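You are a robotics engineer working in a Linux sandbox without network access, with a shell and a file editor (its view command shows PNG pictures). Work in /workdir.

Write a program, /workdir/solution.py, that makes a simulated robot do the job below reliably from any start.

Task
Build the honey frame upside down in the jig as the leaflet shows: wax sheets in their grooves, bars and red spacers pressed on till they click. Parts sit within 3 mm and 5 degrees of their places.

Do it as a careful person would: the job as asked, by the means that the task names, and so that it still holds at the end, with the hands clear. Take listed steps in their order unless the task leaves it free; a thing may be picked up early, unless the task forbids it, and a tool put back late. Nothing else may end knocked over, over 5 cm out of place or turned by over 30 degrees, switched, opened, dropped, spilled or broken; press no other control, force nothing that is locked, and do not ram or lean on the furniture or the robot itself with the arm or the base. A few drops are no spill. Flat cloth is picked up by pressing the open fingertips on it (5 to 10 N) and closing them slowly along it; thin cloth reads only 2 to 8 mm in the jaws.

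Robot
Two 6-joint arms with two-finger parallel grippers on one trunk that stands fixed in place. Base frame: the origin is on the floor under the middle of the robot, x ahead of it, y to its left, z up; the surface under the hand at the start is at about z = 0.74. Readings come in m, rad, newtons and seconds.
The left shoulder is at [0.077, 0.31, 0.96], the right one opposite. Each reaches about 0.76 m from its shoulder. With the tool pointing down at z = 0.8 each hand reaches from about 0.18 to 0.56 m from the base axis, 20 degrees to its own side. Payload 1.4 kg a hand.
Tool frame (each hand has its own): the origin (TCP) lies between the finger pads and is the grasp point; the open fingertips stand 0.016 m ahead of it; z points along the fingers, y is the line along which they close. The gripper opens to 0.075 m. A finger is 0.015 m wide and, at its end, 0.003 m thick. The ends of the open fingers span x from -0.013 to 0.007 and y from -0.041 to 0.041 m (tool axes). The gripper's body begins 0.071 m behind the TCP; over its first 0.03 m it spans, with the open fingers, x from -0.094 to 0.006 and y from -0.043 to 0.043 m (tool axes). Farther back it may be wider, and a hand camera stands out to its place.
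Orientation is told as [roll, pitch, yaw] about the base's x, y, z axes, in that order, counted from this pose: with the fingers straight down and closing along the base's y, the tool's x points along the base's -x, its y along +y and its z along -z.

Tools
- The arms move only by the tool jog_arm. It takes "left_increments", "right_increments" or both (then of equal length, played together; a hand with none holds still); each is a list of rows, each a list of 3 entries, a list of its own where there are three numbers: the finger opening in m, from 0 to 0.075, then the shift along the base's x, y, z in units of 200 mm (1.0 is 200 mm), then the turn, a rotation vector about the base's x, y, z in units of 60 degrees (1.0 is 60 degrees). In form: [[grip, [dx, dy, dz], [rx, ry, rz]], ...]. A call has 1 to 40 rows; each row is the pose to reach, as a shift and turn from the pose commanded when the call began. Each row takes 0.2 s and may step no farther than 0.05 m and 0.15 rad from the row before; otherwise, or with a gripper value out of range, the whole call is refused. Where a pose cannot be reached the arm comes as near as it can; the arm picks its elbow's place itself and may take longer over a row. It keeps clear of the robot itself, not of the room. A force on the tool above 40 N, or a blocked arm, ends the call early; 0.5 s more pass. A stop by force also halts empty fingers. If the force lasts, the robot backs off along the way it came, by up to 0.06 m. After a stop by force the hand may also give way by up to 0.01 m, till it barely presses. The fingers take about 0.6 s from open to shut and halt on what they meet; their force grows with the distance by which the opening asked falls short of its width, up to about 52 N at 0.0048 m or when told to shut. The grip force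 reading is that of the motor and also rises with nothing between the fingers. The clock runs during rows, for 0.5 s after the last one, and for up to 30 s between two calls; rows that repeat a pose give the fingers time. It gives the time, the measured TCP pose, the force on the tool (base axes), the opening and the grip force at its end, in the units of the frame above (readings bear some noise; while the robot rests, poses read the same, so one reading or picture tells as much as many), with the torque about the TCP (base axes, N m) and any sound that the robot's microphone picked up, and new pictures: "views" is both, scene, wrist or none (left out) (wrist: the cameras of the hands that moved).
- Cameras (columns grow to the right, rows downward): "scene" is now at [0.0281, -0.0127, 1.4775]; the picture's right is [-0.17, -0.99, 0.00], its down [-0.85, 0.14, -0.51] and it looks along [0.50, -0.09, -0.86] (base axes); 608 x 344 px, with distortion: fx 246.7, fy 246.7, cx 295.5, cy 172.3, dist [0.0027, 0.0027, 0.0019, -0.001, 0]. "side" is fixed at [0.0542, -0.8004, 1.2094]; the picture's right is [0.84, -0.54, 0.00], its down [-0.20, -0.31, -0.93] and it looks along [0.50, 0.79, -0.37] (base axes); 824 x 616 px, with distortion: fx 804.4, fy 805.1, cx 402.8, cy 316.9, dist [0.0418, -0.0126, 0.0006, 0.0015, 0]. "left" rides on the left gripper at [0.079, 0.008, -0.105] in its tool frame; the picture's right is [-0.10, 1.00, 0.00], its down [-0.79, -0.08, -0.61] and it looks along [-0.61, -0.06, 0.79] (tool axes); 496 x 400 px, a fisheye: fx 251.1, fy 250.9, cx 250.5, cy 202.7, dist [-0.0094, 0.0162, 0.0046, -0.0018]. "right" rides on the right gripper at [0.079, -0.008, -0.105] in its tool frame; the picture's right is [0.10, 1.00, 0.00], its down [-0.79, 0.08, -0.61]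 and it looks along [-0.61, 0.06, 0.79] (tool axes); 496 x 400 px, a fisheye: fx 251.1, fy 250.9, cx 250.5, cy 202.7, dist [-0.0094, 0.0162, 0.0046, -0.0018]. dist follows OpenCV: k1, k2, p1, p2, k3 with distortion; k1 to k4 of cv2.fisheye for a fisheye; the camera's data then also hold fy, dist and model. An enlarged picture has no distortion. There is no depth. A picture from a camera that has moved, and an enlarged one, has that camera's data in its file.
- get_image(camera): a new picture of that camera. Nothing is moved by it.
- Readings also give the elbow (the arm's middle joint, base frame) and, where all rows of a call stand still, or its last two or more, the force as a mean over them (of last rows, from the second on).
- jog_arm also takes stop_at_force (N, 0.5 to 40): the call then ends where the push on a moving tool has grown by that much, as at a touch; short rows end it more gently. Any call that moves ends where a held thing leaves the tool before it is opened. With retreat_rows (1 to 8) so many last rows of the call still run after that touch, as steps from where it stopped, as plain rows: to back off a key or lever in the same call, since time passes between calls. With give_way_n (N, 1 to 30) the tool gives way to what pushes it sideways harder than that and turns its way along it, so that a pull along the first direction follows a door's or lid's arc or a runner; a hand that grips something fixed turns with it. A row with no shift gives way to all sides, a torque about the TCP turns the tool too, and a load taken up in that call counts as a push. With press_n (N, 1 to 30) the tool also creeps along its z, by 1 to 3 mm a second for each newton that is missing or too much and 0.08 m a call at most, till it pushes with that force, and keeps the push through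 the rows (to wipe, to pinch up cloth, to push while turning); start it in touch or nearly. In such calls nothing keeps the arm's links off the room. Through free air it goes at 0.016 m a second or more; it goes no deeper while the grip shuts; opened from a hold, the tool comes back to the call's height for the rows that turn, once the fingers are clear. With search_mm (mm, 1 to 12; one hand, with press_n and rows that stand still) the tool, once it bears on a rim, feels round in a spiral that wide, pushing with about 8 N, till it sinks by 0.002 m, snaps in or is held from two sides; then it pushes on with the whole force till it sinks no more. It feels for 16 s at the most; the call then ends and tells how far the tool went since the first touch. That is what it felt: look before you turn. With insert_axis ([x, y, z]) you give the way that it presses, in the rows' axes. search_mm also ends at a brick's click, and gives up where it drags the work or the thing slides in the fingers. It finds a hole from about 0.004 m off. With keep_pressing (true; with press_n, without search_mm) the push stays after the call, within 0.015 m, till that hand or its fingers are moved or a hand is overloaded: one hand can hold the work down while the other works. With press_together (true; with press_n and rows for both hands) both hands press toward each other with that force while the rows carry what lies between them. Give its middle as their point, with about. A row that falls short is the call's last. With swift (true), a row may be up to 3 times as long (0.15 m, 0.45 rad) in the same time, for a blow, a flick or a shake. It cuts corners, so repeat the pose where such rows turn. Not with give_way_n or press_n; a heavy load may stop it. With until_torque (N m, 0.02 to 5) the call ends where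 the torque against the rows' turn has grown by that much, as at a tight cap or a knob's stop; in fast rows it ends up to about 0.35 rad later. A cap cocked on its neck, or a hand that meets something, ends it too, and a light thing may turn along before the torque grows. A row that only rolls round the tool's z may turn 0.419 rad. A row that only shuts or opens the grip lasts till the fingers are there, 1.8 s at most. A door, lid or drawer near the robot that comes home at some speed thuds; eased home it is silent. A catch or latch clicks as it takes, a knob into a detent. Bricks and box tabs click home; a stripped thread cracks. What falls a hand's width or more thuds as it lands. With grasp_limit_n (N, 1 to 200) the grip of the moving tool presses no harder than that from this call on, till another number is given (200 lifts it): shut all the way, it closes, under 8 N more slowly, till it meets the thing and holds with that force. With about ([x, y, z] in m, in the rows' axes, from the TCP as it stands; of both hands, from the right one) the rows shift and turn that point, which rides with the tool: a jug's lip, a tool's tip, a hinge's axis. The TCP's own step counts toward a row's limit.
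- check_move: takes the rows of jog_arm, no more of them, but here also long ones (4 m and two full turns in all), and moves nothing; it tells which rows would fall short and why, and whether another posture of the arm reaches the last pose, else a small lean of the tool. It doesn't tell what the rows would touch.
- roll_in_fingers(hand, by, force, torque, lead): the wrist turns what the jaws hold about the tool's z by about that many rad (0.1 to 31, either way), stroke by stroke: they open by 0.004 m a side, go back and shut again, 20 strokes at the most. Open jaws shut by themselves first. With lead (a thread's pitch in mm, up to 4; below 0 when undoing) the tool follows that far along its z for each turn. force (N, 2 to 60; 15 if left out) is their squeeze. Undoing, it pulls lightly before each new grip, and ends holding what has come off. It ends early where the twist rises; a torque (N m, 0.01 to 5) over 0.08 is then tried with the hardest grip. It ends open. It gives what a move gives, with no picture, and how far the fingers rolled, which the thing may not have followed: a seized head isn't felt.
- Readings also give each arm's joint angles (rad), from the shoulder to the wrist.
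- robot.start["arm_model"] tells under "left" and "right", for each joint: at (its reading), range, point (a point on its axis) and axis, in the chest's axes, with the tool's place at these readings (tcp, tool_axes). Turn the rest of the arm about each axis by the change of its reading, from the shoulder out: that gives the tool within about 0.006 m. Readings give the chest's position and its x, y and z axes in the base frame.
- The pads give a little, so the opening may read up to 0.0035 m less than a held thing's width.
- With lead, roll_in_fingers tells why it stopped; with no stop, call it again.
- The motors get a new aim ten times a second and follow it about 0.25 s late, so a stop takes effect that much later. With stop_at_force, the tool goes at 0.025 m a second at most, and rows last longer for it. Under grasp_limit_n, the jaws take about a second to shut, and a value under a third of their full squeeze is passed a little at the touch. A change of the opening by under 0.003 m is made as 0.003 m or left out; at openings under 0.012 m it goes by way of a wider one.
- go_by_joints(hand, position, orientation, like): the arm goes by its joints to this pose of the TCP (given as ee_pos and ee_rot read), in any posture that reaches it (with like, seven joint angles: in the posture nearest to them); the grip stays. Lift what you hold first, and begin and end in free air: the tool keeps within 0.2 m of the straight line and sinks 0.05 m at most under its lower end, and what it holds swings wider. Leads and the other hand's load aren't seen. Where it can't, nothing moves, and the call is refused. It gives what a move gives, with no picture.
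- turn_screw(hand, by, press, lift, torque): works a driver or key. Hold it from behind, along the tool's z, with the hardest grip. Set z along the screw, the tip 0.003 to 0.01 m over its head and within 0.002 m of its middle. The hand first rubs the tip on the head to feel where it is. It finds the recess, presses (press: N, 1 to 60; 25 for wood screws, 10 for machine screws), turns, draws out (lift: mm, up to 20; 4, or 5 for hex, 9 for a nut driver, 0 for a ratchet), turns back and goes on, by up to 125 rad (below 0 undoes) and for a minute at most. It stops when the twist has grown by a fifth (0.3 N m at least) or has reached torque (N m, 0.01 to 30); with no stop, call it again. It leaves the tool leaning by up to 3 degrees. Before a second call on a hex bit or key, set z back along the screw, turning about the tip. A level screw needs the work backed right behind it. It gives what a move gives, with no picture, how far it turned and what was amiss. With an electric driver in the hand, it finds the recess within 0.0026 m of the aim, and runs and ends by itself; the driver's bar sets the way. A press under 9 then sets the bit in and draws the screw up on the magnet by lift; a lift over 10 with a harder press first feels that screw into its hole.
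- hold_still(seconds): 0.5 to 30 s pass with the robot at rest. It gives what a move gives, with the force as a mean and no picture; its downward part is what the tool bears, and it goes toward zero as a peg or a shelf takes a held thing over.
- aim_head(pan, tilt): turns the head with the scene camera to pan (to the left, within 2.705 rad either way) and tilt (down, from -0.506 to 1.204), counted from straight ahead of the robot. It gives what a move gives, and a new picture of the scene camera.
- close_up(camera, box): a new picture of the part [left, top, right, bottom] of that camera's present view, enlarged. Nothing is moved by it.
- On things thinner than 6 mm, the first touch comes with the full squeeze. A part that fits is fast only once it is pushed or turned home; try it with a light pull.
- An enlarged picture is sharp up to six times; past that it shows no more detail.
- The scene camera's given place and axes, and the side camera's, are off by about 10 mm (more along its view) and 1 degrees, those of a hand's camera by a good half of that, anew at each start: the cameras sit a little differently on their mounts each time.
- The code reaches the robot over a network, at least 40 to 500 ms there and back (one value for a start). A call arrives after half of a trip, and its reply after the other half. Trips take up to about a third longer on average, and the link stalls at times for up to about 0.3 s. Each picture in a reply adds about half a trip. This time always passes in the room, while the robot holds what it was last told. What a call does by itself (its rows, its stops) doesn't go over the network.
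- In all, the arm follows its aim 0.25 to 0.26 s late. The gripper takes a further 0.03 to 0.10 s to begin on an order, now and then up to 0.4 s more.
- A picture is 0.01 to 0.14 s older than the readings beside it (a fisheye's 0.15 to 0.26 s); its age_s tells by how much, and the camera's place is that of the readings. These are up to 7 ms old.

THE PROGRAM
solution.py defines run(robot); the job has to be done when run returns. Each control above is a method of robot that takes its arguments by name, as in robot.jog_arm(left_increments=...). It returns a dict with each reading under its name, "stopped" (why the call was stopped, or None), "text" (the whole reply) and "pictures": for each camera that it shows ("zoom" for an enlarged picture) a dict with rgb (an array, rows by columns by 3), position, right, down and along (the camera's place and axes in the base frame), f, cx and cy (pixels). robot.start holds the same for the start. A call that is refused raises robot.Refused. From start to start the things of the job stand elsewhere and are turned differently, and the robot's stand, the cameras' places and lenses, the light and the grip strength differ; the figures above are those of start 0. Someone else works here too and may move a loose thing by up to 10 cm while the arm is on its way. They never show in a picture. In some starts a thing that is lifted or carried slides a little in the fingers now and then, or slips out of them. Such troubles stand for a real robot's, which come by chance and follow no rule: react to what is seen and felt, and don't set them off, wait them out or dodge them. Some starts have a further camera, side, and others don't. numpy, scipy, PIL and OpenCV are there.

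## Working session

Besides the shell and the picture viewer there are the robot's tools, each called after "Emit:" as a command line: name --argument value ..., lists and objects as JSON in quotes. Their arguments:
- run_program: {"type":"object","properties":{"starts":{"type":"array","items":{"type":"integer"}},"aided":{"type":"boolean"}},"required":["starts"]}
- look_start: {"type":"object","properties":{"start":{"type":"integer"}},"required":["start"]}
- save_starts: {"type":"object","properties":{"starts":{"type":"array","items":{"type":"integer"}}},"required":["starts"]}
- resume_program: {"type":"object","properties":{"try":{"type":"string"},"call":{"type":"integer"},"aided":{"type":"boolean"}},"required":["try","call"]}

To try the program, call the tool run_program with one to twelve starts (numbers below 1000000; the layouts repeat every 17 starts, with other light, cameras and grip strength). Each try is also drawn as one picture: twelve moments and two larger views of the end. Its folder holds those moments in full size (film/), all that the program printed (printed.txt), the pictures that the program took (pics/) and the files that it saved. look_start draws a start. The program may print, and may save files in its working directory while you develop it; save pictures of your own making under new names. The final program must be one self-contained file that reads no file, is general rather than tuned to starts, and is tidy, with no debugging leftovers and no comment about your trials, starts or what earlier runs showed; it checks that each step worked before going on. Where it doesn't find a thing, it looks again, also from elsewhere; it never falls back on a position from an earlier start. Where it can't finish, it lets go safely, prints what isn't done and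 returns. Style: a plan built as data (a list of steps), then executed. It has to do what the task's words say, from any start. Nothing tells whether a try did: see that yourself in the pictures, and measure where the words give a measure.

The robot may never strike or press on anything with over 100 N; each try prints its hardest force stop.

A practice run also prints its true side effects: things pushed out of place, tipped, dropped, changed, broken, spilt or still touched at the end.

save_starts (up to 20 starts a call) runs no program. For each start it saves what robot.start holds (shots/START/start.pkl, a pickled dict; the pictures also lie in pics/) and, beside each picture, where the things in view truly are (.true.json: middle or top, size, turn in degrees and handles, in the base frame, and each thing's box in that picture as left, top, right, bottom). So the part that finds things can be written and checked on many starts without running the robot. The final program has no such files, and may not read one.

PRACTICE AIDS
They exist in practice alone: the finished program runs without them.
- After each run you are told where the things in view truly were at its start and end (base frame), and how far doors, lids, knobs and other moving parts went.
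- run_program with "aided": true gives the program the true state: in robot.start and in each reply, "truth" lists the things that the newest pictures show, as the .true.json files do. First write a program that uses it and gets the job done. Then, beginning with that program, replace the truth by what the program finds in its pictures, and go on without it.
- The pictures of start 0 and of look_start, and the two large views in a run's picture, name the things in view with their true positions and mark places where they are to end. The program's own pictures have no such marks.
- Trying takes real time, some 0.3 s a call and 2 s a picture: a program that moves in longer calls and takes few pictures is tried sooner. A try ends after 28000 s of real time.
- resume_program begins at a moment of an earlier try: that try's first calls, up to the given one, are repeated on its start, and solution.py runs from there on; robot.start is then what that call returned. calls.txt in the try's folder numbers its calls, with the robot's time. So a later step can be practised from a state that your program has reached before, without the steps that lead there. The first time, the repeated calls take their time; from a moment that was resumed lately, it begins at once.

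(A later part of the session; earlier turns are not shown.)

```bash
cd /workdir && cat src/c_vision.py src/d_kin.py src/e_room.py
```

```text
# ---------------------------------------------------------------- seeing

class View:
    """One picture with the pose of its camera."""

    def __init__(self, picture, T=None):
        self.rgb = np.asarray(picture["rgb"])[..., :3]
        self.smooth = cv2.GaussianBlur(self.rgb.astype(np.float32), (0, 0), 0.8)
        self.size = vec(self.rgb.shape[1], self.rgb.shape[0])
        self.f = vec(picture["f"], picture.get("fy", picture["f"]))
        self.centre = vec(picture["cx"], picture["cy"]) - 0.5
        self.fisheye = picture.get("model") == "fisheye"
        self.dist = np.r_[np.asarray(picture.get("dist", ()), float), np.zeros(5)][:5]
        axes = np.array([picture[k] for k in ("right", "down", "along")], float).T
        self.told = pose(picture["position"], Rotation.from_matrix(axes).as_matrix())
        self.T = self.told.copy() if T is None else T.copy()

    def project(self, points):
        """Pixels of points in space, and whether each lies in the picture."""
        p = (np.atleast_2d(points) - self.T[:3, 3]) @ self.T[:3, :3]
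        k = self.dist
        if self.fisheye:
            r = np.maximum(np.hypot(p[:, 0], p[:, 1]), 1e-9)
            angle = np.arctan2(r, p[:, 2])
            a = np.minimum(angle, 1.3) ** 2
            q = p[:, :2] * (angle * (1 + a * (k[0] + a * (k[1] + a * (k[2] + a * k[3])))) / r)[:, None]
            ok = angle < 1.0
        else:
            q = p[:, :2] / np.maximum(p[:, 2:], 1e-3)
            ok = (p[:, 2] > 1e-3) & (np.abs(q).max(1) < 2.5)
            x, y = np.clip(q, -3, 3).T
            a = x * x + y * y
            q = q * (1 + a * (k[0] + a * (k[1] + a * k[4])))[:, None] + np.c_[
                2 * k[2] * x * y + k[3] * (a + 2 * x * x), k[2] * (a + 2 * y * y) + 2 * k[3] * x * y]
        uv = q * self.f + self.centre
        return uv, ok & (uv > 3).all(1) & (uv < self.size - 4).all(1)

    def rays(self, uv):
        """Directions in space of pixels."""
        q = ((np.atleast_2d(uv) - self.centre) / self.f).reshape(-1, 1, 2)
        if self.fisheye:
            q = cv2.fisheye.undistortPoints(q, np.eye(3), self.dist[:4])
        elif self.dist.any():
            q = cv2.undistortPoints(q, np.eye(3), self.dist)
        return unit(np.c_[q.reshape(-1, 2), np.ones(len(q))]) @ self.T[:3, :3].T

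    def on_level(self, uv, z):
        """Where the rays of pixels meet the level plane at height z."""
        d = self.rays(uv)
        return self.T[:3, 3] + d * ((z - self.T[2, 3]) / np.minimum(d[:, 2], -1e-3))[:, None]

    def colours(self, uv):
        flat = uv.reshape(len(uv), -1, 2).astype(np.float32)
        found = cv2.remap(self.smooth, flat, None, cv2.INTER_LINEAR, borderMode=cv2.BORDER_REPLICATE)
        return found.reshape(*uv.shape[:-1], 3)


def tint(rgb):
    """Log brightness and two log colour ratios; their steps do not depend on the light."""
    r, g, b = np.moveaxis(np.log(np.asarray(rgb, np.float32) + 4), -1, 0)
    return np.stack([(r + g + b) / 3, 1.8 * (r - g), 1.2 * (g - b)], -1)


MATERIALS, TINTS = list(LOOKS), np.array(list(LOOKS.values()))
UNKNOWN, MASK = MATERIALS.index("unknown"), MATERIALS.index("mask")


def cast(origin, rays, bodies):
    """Distance, material and surface normal at the first hit of each ray."""
    far = np.where(rays[:, 2] < -1e-3, (TABLE_Z - origin[2]) / np.minimum(rays[:, 2], -1e-3), 9.0)
    ground = origin + rays * far[:, None]
    bare = (far < 9) & (ground[:, 0] > 0.2) & (ground[:, 0] < 0.70) & (np.abs(ground[:, 1]) < 0.65)
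    material = np.where(bare, MATERIALS.index("table"), UNKNOWN)
    normal = np.tile(Z, (len(rays), 1))
    for body in bodies:
        R = body.T[:3, :3]
        o, local = (origin - body.T[:3, 3]) @ R, rays @ R
        for piece in body.pieces:
            towards = piece.middle - o
            near = np.flatnonzero(towards @ towards - np.maximum(local @ towards, 0) ** 2 < piece.radius ** 2)
            if not len(near):
                continue
            slope = local[near] @ piece.planes[:, :3].T
            t = -(piece.planes[:, :3] @ o + piece.planes[:, 3]) / np.where(slope == 0, 1e-12, slope)
            entries = np.where(slope < 0, t, -9)
            enter, leave = entries.max(1), np.where(slope >= 0, t, 9).min(1)
            hit = (enter < leave) & (enter > 0) & (enter < far[near])
            k = near[hit]
            far[k], material[k] = enter[hit], MATERIALS.index(piece.material)
            normal[k] = piece.planes[entries[hit].argmax(1), :3] @ R.T
    return far, material, normal


class Edges:
    """Points on the visible edges of a body in a view, with the picture's steps across each."""

    def __init__(self, view, body, bodies, spacing=5.0):
        self.view, self.body = view, body
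        eye = view.T[:3, 3]
        a, b = apply(body.T, body.ends[:, 0]), apply(body.T, body.ends[:, 1])
        span = np.linalg.norm(np.cross(b - a, unit(a + b - 2 * eye)), axis=1)
        pixels = span * view.f[0] / np.maximum(np.linalg.norm((a + b) / 2 - eye, axis=1), 0.1)
        counts = np.where(pixels < 5, 0, np.clip(np.sqrt(pixels * 30) / spacing, 1, 40)).astype(int)
        self.edge = np.repeat(np.arange(len(a)), counts)
        part = (np.arange(len(self.edge)) - np.repeat(np.cumsum(counts) - counts, counts) + 1) / (counts[self.edge] + 1)
        self.local = body.ends[self.edge, 0] + part[:, None] * np.diff(body.ends, axis=1)[self.edge, 0]
        points = apply(body.T, self.local)
        self.uv, inside = view.project(points)
        along = unit(view.project(points + unit(b - a)[self.edge] * 1e-4)[0] - self.uv)
        self.across = np.c_[-along[:, 1], along[:, 0]]
        self.keep(inside & (points[:, 2] > TABLE_Z + 1.5 * MM))
        self.expected = np.zeros((len(self.uv), 3))
        if len(self.uv):
            self.foresee(bodies)

    def keep(self, which):
        for name in ("edge", "local", "uv", "across", "expected"):
            if hasattr(self, name):
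                setattr(self, name, getattr(self, name)[which])

    def foresee(self, bodies):
        """Keeps the points where two different surfaces meet and works out the step between them."""
        eye, n = self.view.T[:3, 3], len(self.uv)
        uv = np.concatenate([self.uv + k * self.across for k in (-2.2, -0.2, 0.2, 2.2)])
        far, material, normal = cast(eye, self.view.rays(uv), bodies)
        far, material, normal = far.reshape(4, n), material.reshape(4, n), normal.reshape(4, n, 3)
        distance = np.linalg.norm(apply(self.body.T, self.local) - eye, axis=1)
        seen = np.abs(far[1:3].min(0) - distance) < 1.0 * MM + distance / self.view.f[0]
        shade = TINTS[material]
        shade[..., 0] += 0.45 * (np.maximum(normal[..., 2], -0.3) - 1)
        same = material[1:] == material[:-1]
        flat = same & ((normal[1:] * normal[:-1]).sum(-1) > 0.97)
        alone = np.where(same[1], flat[0] & flat[2], same[0] & same[2])
        self.expected = shade[2] - shade[1]
        self.keep(seen & ~flat[1] & alone & (material != MASK).all(0))

    def measure(self, reach):
        """Finds the steps within reach pixels of each point and rates how well they suit it."""
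        t = np.arange(-reach - 3, reach + 4, dtype=float)
        line = self.uv[:, None] + t[None, :, None] * self.across[:, None]
        along = np.c_[self.across[:, 1], -self.across[:, 0]][:, None]
        colour = sum(self.view.colours(line + k * along) for k in (-1.5, 0, 1.5)) / 3
        steep = np.linalg.norm(colour[:, 2:] - colour[:, :-2], axis=2)
        before, here, after = steep[:, 1:-3], steep[:, 2:-2], steep[:, 3:-1]
        tints = tint(colour)
        step = tints[:, 5:-1] - tints[:, 1:-5]
        strength = np.linalg.norm(step, axis=2)
        size = np.linalg.norm(self.expected, axis=1)[:, None]
        vague = ~(size > 0.12)
        agree = (unit(step) * unit(np.nan_to_num(self.expected))[:, None]).sum(2)
        quality = np.where(vague, 0.35 * np.minimum(strength / 0.2, 1) ** 2,
                           np.clip((agree - 0.3) / 0.5, 0, 1) * np.minimum(strength / np.where(vague, 1, 0.4 * size), 1) ** 2)
        framed = ((line > 2) & (line < self.view.size - 3)).all(2)[:, 3:-3]
        quality *= (here >= before) & (here > after) & (here > 3) & framed
        offset = t[3:-3] + 0.5 * (after - before) / np.maximum(2 * here - before - after, 1e-6)
        best = np.argsort(-quality, axis=1)[:, :3 + reach // 6]
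        self.quality, self.offset = (np.take_along_axis(v, best, 1) for v in (quality, offset))
        self.worth = np.where(vague[:, 0], 0.35, 1.0)
        self.share = 1 / np.sqrt(np.maximum(np.bincount(self.edge)[self.edge] / 3, 1))

    def slide(self):
        """How far each point has moved across its edge since it was measured."""
        return ((self.view.project(apply(self.body.T, self.local))[0] - self.uv) * self.across).sum(1)

    def slopes(self, freedoms):
        """Pixels across the edge for a unit of each freedom."""
        points = apply(self.body.T, self.local)
        uv = self.view.project(points)[0]
        g = np.stack([((self.view.project(points + e * 1e-5)[0] - uv) * self.across).sum(1) for e in np.eye(3)], 1) * 1e5
        return np.hstack([((self.body in f.movers) - (self.view in f.movers))
                          * np.c_[g, np.cross(points - f.pivot, g)] @ f.basis for f in freedoms])

    def matches(self, width):
        return self.quality * np.exp(-0.5 * ((self.slide()[:, None] - self.offset) / width) ** 2)


class Freedom:
    """A way in which views and bodies may be off together; basis holds one twist per unit of doubt."""

    def __init__(self, movers, pivot, basis):
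        self.movers, self.pivot = list(movers), np.array(pivot, float)
        self.basis = np.diag(basis) if np.ndim(basis) == 1 else np.array(basis)
        self.basis = self.basis[:, self.basis.any(0)]
        self.used = np.zeros(self.basis.shape[1])
        self.spread, self.motion = self.basis @ self.basis.T, np.eye(4)

    def move(self, step):
        self.used += step
        motion = screw(self.basis @ step, self.pivot)
        self.motion = motion @ self.motion
        for mover in self.movers:
            mover.T = motion @ mover.T


def doubt(mm, degrees):
    return np.r_[np.broadcast_to(mm, 3) * MM, np.broadcast_to(degrees, 3) * DEG]


def turned(T, sizes):
    """A doubt that is given along the axes of T."""
    return np.kron(np.eye(2), T[:3, :3]) * sizes


def move_all(freedoms, step):
    for f, part in zip(freedoms, np.split(step, np.cumsum([len(f.used) for f in freedoms]))):
        f.move(part)


def search(groups, freedoms, reach):
    """Tries many poses at once and moves to the one at which most edges match."""
    rng = np.random.default_rng(0)
    J = np.vstack([g.slopes(freedoms) for g in groups]).astype(np.float32)
    used = np.concatenate([f.used for f in freedoms])
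    weight = np.concatenate([g.share for g in groups]).astype(np.float32)
    t = np.arange(-reach - 1, reach + 2)
    rows = np.arange(len(J)) * len(t)
    centres, spread = np.zeros((1, len(used))), np.eye(len(used))
    for width in (reach / 6, reach / 9, reach / 14, reach / 22, reach / 35, 1.0):
        width = max(width, 1.0)
        table = np.vstack([(g.quality[..., None] * np.exp(-0.5 * ((t - g.offset[..., None]) / width) ** 2)).max(1)
                           for g in groups]).astype(np.float32)
        table[:, [0, -1]] = 0
        trials = centres[rng.integers(len(centres), size=2500)] + rng.normal(size=(2500, len(used))) @ spread
        trials = np.vstack([centres, trials])
        at = np.clip(np.rint(trials.astype(np.float32) @ J.T).astype(np.int32) + reach + 1, 0, len(t) - 1)
        score = table.ravel()[at + rows] @ weight - 0.004 * weight.sum() * ((trials + used) ** 2).sum(1)
        centres = trials[np.argsort(-score)[:25]]
        stiffness = np.eye(len(used)) * 4 + J.T @ J / (len(J) * (0.45 * width) ** 2)
        spread = np.linalg.cholesky(np.linalg.inv(stiffness)).T
    move_all(freedoms, centres[0])


def settle(groups, freedoms, widths):
    """Least squares on the nearest suitable steps."""
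    for width in widths:
        H = np.eye(sum(len(f.used) for f in freedoms))
        pull = -np.concatenate([f.used for f in freedoms])
        for g in groups:
            J, match = g.slopes(freedoms), g.matches(width)
            match = match / (match.sum(1, keepdims=True) + 0.15)
            weight = g.share * g.worth / (0.6 * width) ** 2
            H += J.T @ (J * (weight * match.sum(1))[:, None])
            pull += J.T @ (weight * (match * (g.offset - g.slide()[:, None])).sum(1))
        move_all(freedoms, np.linalg.solve(H, pull))
    cover, k = np.linalg.inv(H), 0
    for f in freedoms:
        n = len(f.used)
        f.spread = f.basis @ cover[k:k + n, k:k + n] @ f.basis.T
        k += n


def edge_groups(views, targets, bodies, spacing=5.0):
    groups = (Edges(v, b, bodies, spacing) for v in views for b in targets)
    return [g for g in groups if len(g.uv)]


def fit(views, targets, bodies, freedoms, wide=True):
    """Moves the freedoms till the targets' edges lie on the pictures' edges; gives the matches."""
    if wide:
        groups = edge_groups(views, targets, bodies, 7.0)
        if groups:
            swing = np.concatenate([np.linalg.norm(g.slopes(freedoms), axis=1) for g in groups])
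            reach = int(np.clip(2.5 * np.percentile(swing, 85), 8, 110))
            for g in groups:
                g.measure(reach)
            search(groups, freedoms, reach)
            settle(groups, freedoms, (3.0, 2.0, 1.5) if reach > 25 else (1.5,))
    for widths in ((2.2, 1.6, 1.2), (1.2, 0.9, 0.8)):
        groups = edge_groups(views, targets, bodies)
        for g in groups:
            g.measure(7)
        settle(groups, freedoms, widths)
    return groups


def agreement(groups, body):
    """The share of a body's foreseen edge points that were found; a way in which it may lie shifted counts most."""
    groups = [g for g in groups if g.body is body]
    if not groups:
        return 0.0
    found, worth = np.concatenate([g.matches(1.2).max(1) for g in groups]), np.concatenate([g.worth for g in groups])
    shifts = [Freedom([body], body.T[:3, 3], turned(body.T, doubt(1, 0)))]
    facing = unit(np.vstack([g.slopes(shifts) for g in groups])) ** 2
    overall = found.sum() / (worth.sum() + 4)
    return min(overall, ((found @ facing + 3 * overall) / (worth @ facing + 3)).min())


# ---------------------------------------------------------------- the arms' geometry

DOWN = np.diag([-1.0, 1.0, -1.0])
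UPPER_ARM, FOREARM, WRIST_LINK, WRIST_TO_TCP = 0.264, vec(0.245, 0, 0.06), 0.074, vec(0.044, 0, 0.166)
LIMITS = np.array([(-2.5, 2.5), (-1.53, 2.05), (-1.53, 1.48), (-3.1, -0.04), (-1.53, 1.53), (-2.05, 2.05)])
STRAIGHT = -np.arctan2(FOREARM[0], FOREARM[2])


def chain(side, q):
    """The tool's pose at joint angles q, with a point on each joint's axis and that axis."""
    hub = vec(0.06, 0.3 * side, 0.96)
    R1 = turn(Z * q[0])
    R2, R3, R4 = (R1 @ turn(Y * angle) for angle in np.cumsum(q[1:4]))
    R5 = R4 @ turn(X * q[4])
    R = R5 @ turn(Z * q[5]) @ DOWN
    shoulder = hub + R1[:, 0] * 0.02
    elbow = shoulder + R2[:, 2] * UPPER_ARM
    knuckle = elbow + R3 @ FOREARM
    wrist = knuckle - R4[:, 2] * WRIST_LINK
    return (pose(wrist + R @ WRIST_TO_TCP, R), np.array([hub, shoulder, elbow, knuckle, wrist, wrist]),
            np.array([Z, R1[:, 1], R1[:, 1], R1[:, 1], R4[:, 0], R5[:, 2]]))


def jacobian(side, q, point=None):
    T, points, axes = chain(side, q)
    return np.c_[np.cross(axes, (T[:3, 3] if point is None else point) - points), axes].T


def joints_for(side, T):
    """Joint angles for tool poses; out of reach the arm is straight."""
    R = T[..., :3, :3]
    x, y, z = np.moveaxis(T[..., :3, 3] - R @ WRIST_TO_TCP - vec(0.06, 0.3 * side, 0.96), -1, 0)
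    swing = np.arctan2(y, x)
    R, c, s = R @ DOWN, np.cos(swing)[..., None], np.sin(swing)[..., None]
    radial, lateral = c * R[..., 0, :] + s * R[..., 1, :], c * R[..., 1, :] - s * R[..., 0, :]
    pitch = np.arctan2(radial[..., 2], R[..., 2, 2])
    out = np.hypot(x, y) - 0.02 + WRIST_LINK * np.sin(pitch)
    up = z + WRIST_LINK * np.cos(pitch)
    fore = np.linalg.norm(FOREARM)
    cosine = (out ** 2 + up ** 2 - UPPER_ARM ** 2 - fore ** 2) / (2 * UPPER_ARM * fore)
    bend = np.arccos(np.clip(cosine, -1, 1))
    lift = np.arctan2(out, up) - np.arctan2(fore * np.sin(bend), UPPER_ARM + fore * np.cos(bend))
    elbow = STRAIGHT + bend
    return np.stack([swing, lift, elbow, pitch - lift - elbow, np.arcsin(np.clip(-lateral[..., 2], -1, 1)),
                     np.arctan2(lateral[..., 0], lateral[..., 1])], -1)


def slack(q):
    """How far (rad) the tightest joint stays from its end, or the elbow from straight."""
    return np.minimum(np.minimum(q - LIMITS[:, 0], LIMITS[:, 1] - q).min(-1), (q[..., 2] - STRAIGHT - 0.1) / 3)


# ---------------------------------------------------------------- keeping clear

def finger_points():
    """Points on the faces of the finger on the tool's +y side."""
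    points = []
    for z in (16, 11, 5, -2, -11, -20, -29, -38, -47, -55, -62):
        back, front, inner, outer = (np.interp(-z, -FINGER_SECTIONS[:, 0], column) for column in FINGER_SECTIONS.T[1:])
        points += [(x, y, z) for x in np.linspace(back, front, int((front - back) / 10) + 2) for y in (inner, outer)]
    return np.array(points) * MM


FINGER_POINTS = finger_points()
HAND_BALLS = np.array([(x, y, -80, 17) for x in (-80, -62, -44, -26, -8) for y in (-32, -11, 11, 32)]
                      + [(-44, 0, z, 39) for z in (-115, -140, -165)]
                      + [(x, 0, -120, 10) for x in (0, 12, 24, 36, 48, 60)]
                      + [(88 + x, y, -117 + z, 11) for x, z in ((1.4, 9.8), (9.8, -1.4), (-1.4, -9.8), (-9.8, 1.4))
                         for y in (-16, 0, 16)]) * MM


def hand_balls(T, opening, grace=0.0):
    """The hand as rows of x, y, z and radius; grace lifts the fingers, which may be close to what is under them."""
    finger = FINGER_POINTS + Y * opening / 2
    fingers = apply(T, np.vstack([finger, finger * (1, -1, 1)])) + Z * grace
    return np.vstack([np.c_[fingers, np.zeros(len(fingers))], np.c_[apply(T, HAND_BALLS[:, :3]), HAND_BALLS[:, 3]]])


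def link_balls(side, q):
    """The links as balls; the first five are the shoulder and the upper arm."""
    _, shoulder, elbow, knuckle, wrist, _ = chain(side, q)[1]
    points = np.vstack([np.linspace(shoulder, elbow, 5), np.linspace(elbow, knuckle, 7)[1:], wrist])
    return np.c_[points, vec(60, 55, 55, 55, 65, 55, 50, 45, 45, 45, 45, 42) * MM]


def apart(a, b):
    return (cdist(a[:, :3], b[:, :3]) - a[:, 3:] - b[:, 3]).min()


class Room:
    """Boxes and balls to keep clear of, above the table."""

    def __init__(self, bodies, balls=None):
        boxes = [(body.T, low, high) for body in bodies for low, high in body.boxes]
        self.axes = np.array([T[:3, :3] for T, _, _ in boxes])
        self.middles = np.array([apply(T, (low + high) / 2) for T, low, high in boxes])
        self.halves = np.array([(high - low) / 2 for _, low, high in boxes])
        self.balls = balls

    def distances(self, points, which=slice(None)):
        out = np.abs((points[None] - self.middles[which, None]) @ self.axes[which]) - self.halves[which, None]
        return np.sqrt((np.maximum(out, 0) ** 2).sum(2)) + np.minimum(out.max(2), 0)

    def clearance(self, balls, enough=0.04, floor=TABLE_Z):
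        """The least distance of the balls from anything, up to enough."""
        points, radii = balls[:, :3], balls[:, 3]
        least = min(enough, (points[:, 2] - radii).min() - floor)
        middle = (points.min(0) + points.max(0)) / 2
        reach = (np.linalg.norm(points - middle, axis=1) + radii).max() + enough
        near = np.flatnonzero(self.distances(middle[None])[:, 0] < reach)
        if len(near):
            least = min(least, (self.distances(points, near) - radii).min())
        if self.balls is not None:
            near = self.balls[np.linalg.norm(self.balls[:, :3] - middle, axis=1) - self.balls[:, 3] < reach]
            if len(near):
                least = min(least, apart(balls, near))
        return least
```

```bash
cd /workdir && cat src/f_arm.py src/g_find.py
```

```text
# ---------------------------------------------------------------- cameras and arms

class Trouble(Exception):
    """Something did not go as planned."""


class Blocked(Trouble):
    """A move was ended early."""


def joints_made(reply):
    """How many joints were heard to click home in a call, less those heard to come apart."""
    sounds = " ".join(line for line in reply["text"].splitlines() if line.startswith("heard"))
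    return sounds.count("snap") + sounds.count("click") - sounds.count("pop")


class Sighted:
    """A camera whose true pose follows from errors that are learnt from its pictures."""

    def __init__(self, robot, name, sizes):
        self.robot, self.name = robot, name
        self.errors, self.cover = np.zeros(len(sizes)), np.diag(sizes ** 2)
        self.whole = View(robot.start["pictures"][name])
        self.lens = np.eye(4)

    def mount(self, errors):
        raise NotImplementedError

    def carried(self):
        return []

    def eye(self):
        return self.mount(self.errors) @ self.lens

    def close_up(self, spot, span):
        """An enlarged picture of all within span of spot, or None if spot is out of view."""
        self.whole.T = self.eye()
        (uv,), (inside,) = self.whole.project(spot)
        if not inside:
            return None
        half = np.clip(span / np.linalg.norm(spot - self.whole.T[:3, 3]) * self.whole.f[0], 30, 170)
        uv = np.clip(uv, half, self.whole.size - half)
        return self.enlarged(np.r_[uv - half, uv + half])

    def enlarged(self, frame):
        reply = self.robot.close_up(camera=self.name, box=[round(float(v), 1) for v in frame])
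        return View(reply["pictures"]["zoom"], self.eye())

    def slopes(self):
        T = self.mount(self.errors)
        return np.array([gap(T, self.mount(self.errors + e)) for e in np.eye(len(self.errors)) * 1e-5]).T * 1e5

    def freedom(self, views, wider=1.0):
        B = self.slopes()
        self.cover[-6:, -6:] += np.diag(doubt(0.3, 0.04) ** 2) * wider ** 2
        return Freedom(views + self.carried(), self.mount(self.errors)[:3, 3], np.linalg.cholesky(B @ self.cover @ B.T))

    def learn(self, freedom):
        """Takes over the pose that a fit has found."""
        B, before = self.slopes(), freedom.basis @ freedom.basis.T
        gain = self.cover @ B.T @ np.linalg.inv(before)
        found = freedom.motion @ self.mount(self.errors)
        for _ in range(3):
            self.errors = self.errors + gain @ gap(self.mount(self.errors), found)
        self.cover = self.cover - 0.97 * gain @ (before - freedom.spread) @ gain.T


class Head(Sighted):
    def __init__(self, robot):
        super().__init__(robot, "scene", doubt(11, 1.1))

    def aim(self, pan, tilt):
        reply = self.robot.aim_head(pan=pan, tilt=tilt)
        self.whole = View(reply["pictures"]["scene"])
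        return reply

    def mount(self, errors):
        return self.whole.told @ screw(errors, np.zeros(3))


ARM_ERRORS = np.r_[vec(1.2, 1.5, 1.5, 2.5, 2, 3.5) * DEG,     # of the joints' zeros
                   doubt((12, 12, 2), (0.2, 0.2, 1.2)),       # of the shoulder's place beside the jig
                   doubt(1, 0.4),                             # of the gripper on the wrist
                   doubt(1.5, 0.25)]                          # of the present posture alone
STIFFNESS = vec(80, 80, 80, 11, 11, 11)
FRICTION = vec(3.5, 14, 6, 4, 6.5, 6) * 1e-3
TREMOR = vec(11, 26, 17, 16, 16, 16) * 1e-3
WIDE_OPEN = 0.075


class Arm(Sighted):
    """One arm. Joint angles are meant as the motors read them, poses as they truly are."""

    def __init__(self, robot, name, side):
        super().__init__(robot, name, ARM_ERRORS)
        self.side = side
        self.fingers = {k: Body("finger", FINGERS[k]) for k in BOTH}
        self.palm = Body("palm", PALM + LENS)
        self.links = [Body("link", [box((-r, r), (-r, r), (-r, 260 + r), "mask")]) for r in (60, 48)]
        self.held, self.grip, self.clicks = None, None, 0
        self.q = self.aim = joints_for(side, self.told(robot.start))
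        self.strain = np.zeros(6)
        self.lens = inverse(self.told(robot.start)) @ self.whole.told
        self.read(robot.start)
        self.opening = min(self.width, WIDE_OPEN)

    def told(self, reply):
        turned = Rotation.from_euler("xyz", reply[self.name + "_ee_rot"]).as_matrix()
        return pose(reply[self.name + "_ee_pos"], turned @ DOWN)

    def read(self, reply):
        q = joints_for(self.side, self.told(reply))
        kept = np.r_[np.ones(18), np.full(6, np.exp(-np.linalg.norm(q - self.q) / 0.8))]
        self.errors = self.errors * kept
        self.cover = self.cover * np.outer(kept, kept) + np.diag((1 - kept ** 2) * ARM_ERRORS ** 2)
        self.q, self.width = q, reply[self.name + "_gripper_width"]
        self.force = vec(*reply.get(self.name + "_mean force", reply[self.name + "_wrist_force"]))
        self.arrange()

    def tool(self, q, errors=None):
        errors = self.errors if errors is None else errors
        shoulder, wrist = self.ends(errors)
        return shoulder @ chain(self.side, q + errors[:6])[0] @ wrist

    def ends(self, errors):
        return screw(errors[6:12], vec(0.06, 0.3 * self.side, 0.96)), screw(errors[12:18] + errors[18:], np.zeros(3))

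    def joints(self, T):
        shoulder, wrist = self.ends(self.errors)
        return joints_for(self.side, inverse(shoulder) @ T @ inverse(wrist)) - self.errors[:6]

    def mount(self, errors):
        return self.tool(self.q, errors)

    def carried(self):
        return [*self.fingers.values(), self.palm] + [self.held] * (self.held is not None)

    def learn(self, freedom):
        super().learn(freedom)
        if self.held:
            self.grip = inverse(self.tool(self.q)) @ self.held.T
        self.arrange()

    def arrange(self):
        """Puts the models of the hand, the links and what is held where the arm now is."""
        self.T = self.palm.T = self.tool(self.q)
        for k, finger in self.fingers.items():
            finger.T = self.T @ pose(Y * k * self.width / 2)
        _, points, axes = chain(self.side, self.q)
        for link, start, end in zip(self.links, points[1:], points[2:]):
            along = unit(end - start)
            link.T = pose(start, np.c_[np.cross(axes[1], along), axes[1], along])
        if self.held:
            self.held.T = self.T @ self.grip

    def clearance(self, room, q, opening=None, laden=False, enough=0.04, grace=0.0):
        """How far the arm stays from the room and from its own shoulder; if laden, with what it holds."""
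        T, links = self.tool(q), link_balls(self.side, q + self.errors[:6])
        groups = [hand_balls(T, max(self.width, self.opening) if opening is None else opening, grace)]
        if laden and self.held:
            groups.append(self.held.balls(T @ self.grip))
        return min(min(room.clearance(g, enough) for g in groups + [links[4:]]), min(apart(g, links[:5]) for g in groups))

    def bulk(self):
        """The arm and what it holds as a few large balls."""
        hand = np.c_[apply(self.T, [(-0.01, 0, -0.01), (-0.04, 0, -0.06), (-0.044, 0, -0.13), (0.03, 0, -0.12),
                                    (0.087, 0, -0.116)]), (0.05, 0.08, 0.05, 0.03, 0.035)]
        return np.vstack([hand, link_balls(self.side, self.q)] + ([self.held.balls(self.held.T)] if self.held else []))

    def holding(self):
        return self.opening == 0 and self.width > 0.6 * MM

    def miss(self, T):
        """How far the hand, or the foot of what it holds, is from where it would be at pose T."""
        points = apply(self.grip, self.held.feet) if self.held else np.zeros((1, 3))
        return np.linalg.norm((apply(self.T, points) - apply(T, points)) * (1, 1, 0.3), axis=1).max()

    def send(self, aims, **options):
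        """Plays joint aims, one a row."""
        aims = list(np.clip(aims, *LIMITS.T))
        while aims:
            start, rows, last = chain(self.side, self.aim)[0], [], np.zeros(6)
            while aims and len(rows) < 40 and np.linalg.norm(last[3:]) < 2:
                step = gap(start, chain(self.side, aims[0])[0])
                if np.linalg.norm((step - last)[:3]) > 0.048 or np.linalg.norm((step - last)[3:]) > 0.145:
                    aims.insert(0, (self.aim + aims[0]) / 2)
                    continue
                rows.append([float(self.opening), (step[:3] / 0.2).tolist(), (step[3:] / (60 * DEG)).tolist()])
                self.aim, last = aims.pop(0), step
            reply = self.robot.jog_arm(**{self.name + "_increments": rows}, **options)
            self.read(reply)
            self.clicks += joints_made(reply)
            if reply["stopped"]:
                self.aim, self.strain = self.q, np.zeros(6)
                raise Blocked(f"the {self.name} arm was stopped: {reply['stopped']}")
            if "out of reach" in reply["text"]:
                self.allow_for_drift(FRICTION, 0.0)

    def allow_for_drift(self, band, gain):
        """Corrects the aim that the motors are thought to have; within band the gap may be due to friction."""
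        off = self.q + self.strain - self.aim
        self.aim = self.aim + off - (1 - gain) * np.clip(off, -band, band)

    def set_opening(self, opening, **options):
        self.opening = opening
        self.send([self.aim] * 3, **options)

    def travel(self, postures, pace=1.0):
        """Goes through free air by way of the postures."""
        aims, start, self.strain = [], self.aim, np.zeros(6)
        for end in postures:
            size = np.abs(end - start) * (1.6, 1.6, 1.3, 1, 1, 1)
            count = int(np.linalg.norm(size) / (0.1 * pace)) + 2
            aims += [start + (end - start) * (0.5 - 0.5 * np.cos(np.pi * k / count)) for k in range(1, count + 1)]
            start = end
        self.send(aims)
        self.allow_for_drift(1.3 * TREMOR, 0.0)

    def steady(self, T, tolerance=1.2 * MM, tries=3):
        """Comes to rest at a near pose; a fading tremor frees the joints from their friction."""
        q, self.strain = self.joints(T), np.zeros(6)
        for _ in range(tries):
            self.send([q + TREMOR * (-1) ** k * max(1 - k / 14, 0) for k in range(15)])
            self.allow_for_drift(0.4 * TREMOR, 0.4)
            if self.miss(T) < tolerance:
                break

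    def slide(self, T, speed=0.02, tremor=0.0, force=(0, 0, 0), point=None, linger=2):
        """Goes in a straight line and adds a force at point, which the soft joints make by aiming beyond it."""
        way = gap(self.T, T)
        count = int(max(np.linalg.norm(way[:3]), 0.15 * np.linalg.norm(way[3:])) / (0.2 * speed)) + 2
        path = self.joints(np.array([between(self.T, T, k / count) for k in range(count + 1)]))
        if slack(path[1:]).min() < -0.02:
            raise Trouble(f"the {self.name} arm cannot go straight there")
        before, self.strain = self.strain, jacobian(self.side, path[-1] + self.errors[:6], point)[:3].T @ force / STIFFNESS
        linger += int(np.abs(self.strain - before).max() / 0.03)
        drag = FRICTION * np.tanh(np.diff(path, axis=0) * count / 0.008) * (1 - 0.5 * min(tremor, 1))
        aims = np.pad(path[1:] + drag, ((0, linger), (0, 0)), mode="edge")
        left = np.arange(len(aims))[::-1, None]
        aims += self.strain + (before - self.strain) * np.maximum(left - 2, 0) / max(len(aims) - 2, 1)
        self.send(aims + tremor * TREMOR * (-1) ** left * np.minimum(left / 3, 1))


# ---------------------------------------------------------------- finding things on the table

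CELL = 3 * MM
GRID = np.stack(np.meshgrid(np.arange(0.2, 0.9, CELL), np.arange(-0.66, 0.66, CELL), indexing="ij"), -1)


class Overhead:
    """What a view shows of the level plane at height z, leaving out what known bodies hide."""

    def __init__(self, view, z, bodies):
        points = np.dstack([GRID, np.full(GRID.shape[:2], z)]).reshape(-1, 3)
        uv, inside = view.project(points)
        rays = unit(points - view.T[:3, 3])
        bare = np.isin(cast(view.T[:3, 3], rays, bodies)[1], (MATERIALS.index("table"), UNKNOWN))
        self.seen = (inside & bare).reshape(GRID.shape[:2])
        self.tints = tint(view.colours(uv.reshape(GRID.shape)))
        usual = self.seen & (GRID[..., 0] < 0.7) & (np.abs(GRID[..., 1]) < 0.5)
        if usual.any():
            self.tints -= np.median(self.tints[usual], axis=0)

    def likeness(self, material):
        off = (self.tints - LOOKS[material]) / (0.35, 0.12 + 0.2 * LOOKS[material][1], 0.13)
        return (np.exp(-0.5 * (off ** 2).sum(2)) * self.seen).astype(np.float32)

    def bare(self, points):
        """Whether nothing but table is seen under the points."""
        cells = tuple(np.clip(np.rint((points[:, :2] - GRID[0, 0]) / CELL).astype(int), 0, np.array(GRID.shape[:2]) - 1).T)
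        return np.mean(self.seen[cells] & (self.likeness("table")[cells] < 0.1)) < 0.2

    def patches(self, material, width, length, yaws, count):
        """The likeliest places (x, y, yaw) of an oblong of that material, its length along y at yaw 0."""
        likeness = self.likeness(material)
        half = int((np.hypot(width, length) / 2 + 0.02) / CELL)
        a, b = np.mgrid[-half:half + 1, -half:half + 1] * CELL
        scores = []
        for yaw in yaws:
            out = np.maximum(np.abs(a * np.cos(yaw) + b * np.sin(yaw)) - width / 2,
                             np.abs(b * np.cos(yaw) - a * np.sin(yaw)) - length / 2)
            inner, rim = out < 0, (out > CELL) & (out < 4 * CELL)
            scores.append(cv2.filter2D(likeness, -1, (inner / inner.sum() - rim / rim.sum()).astype(np.float32),
                                       borderType=cv2.BORDER_CONSTANT))
        best, yaw_at = np.max(scores, 0), np.asarray(yaws)[np.argmax(scores, 0)]
        found = []
        while len(found) < count and best.max() > 0.08:
            k = np.unravel_index(best.argmax(), best.shape)
            found.append((*GRID[k], yaw_at[k]))
            a, b = np.moveaxis(GRID - GRID[k], -1, 0)
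            c, s = np.cos(yaw_at[k]), np.sin(yaw_at[k])
            best[(np.abs(a * c + b * s) < width) & (np.abs(b * c - a * s) < 0.6 * length + 0.01)] = 0
        return found

    def backdrop(self):
        """Slabs that lean back from the feet of whatever stands at the far side, such as the leaflet."""
        other = (self.seen & (self.likeness("table") < 0.25) & (GRID[..., 0] > 0.62)).astype(np.uint8)
        solid = cv2.morphologyEx(other, cv2.MORPH_OPEN, np.ones((17, 17), np.uint8))
        slabs = []
        for k in range(0, solid.shape[1] - 10, 10):
            rows = np.flatnonzero(solid[:, k:k + 10].any(1))
            if len(rows):
                slabs.append(Body("backdrop", [box((0, 100), (0, 30), (-50, 290), "unknown")],
                                  pose((*GRID[rows[0], k], TABLE_Z), turn(Y * 15 * DEG))))
        return slabs
```

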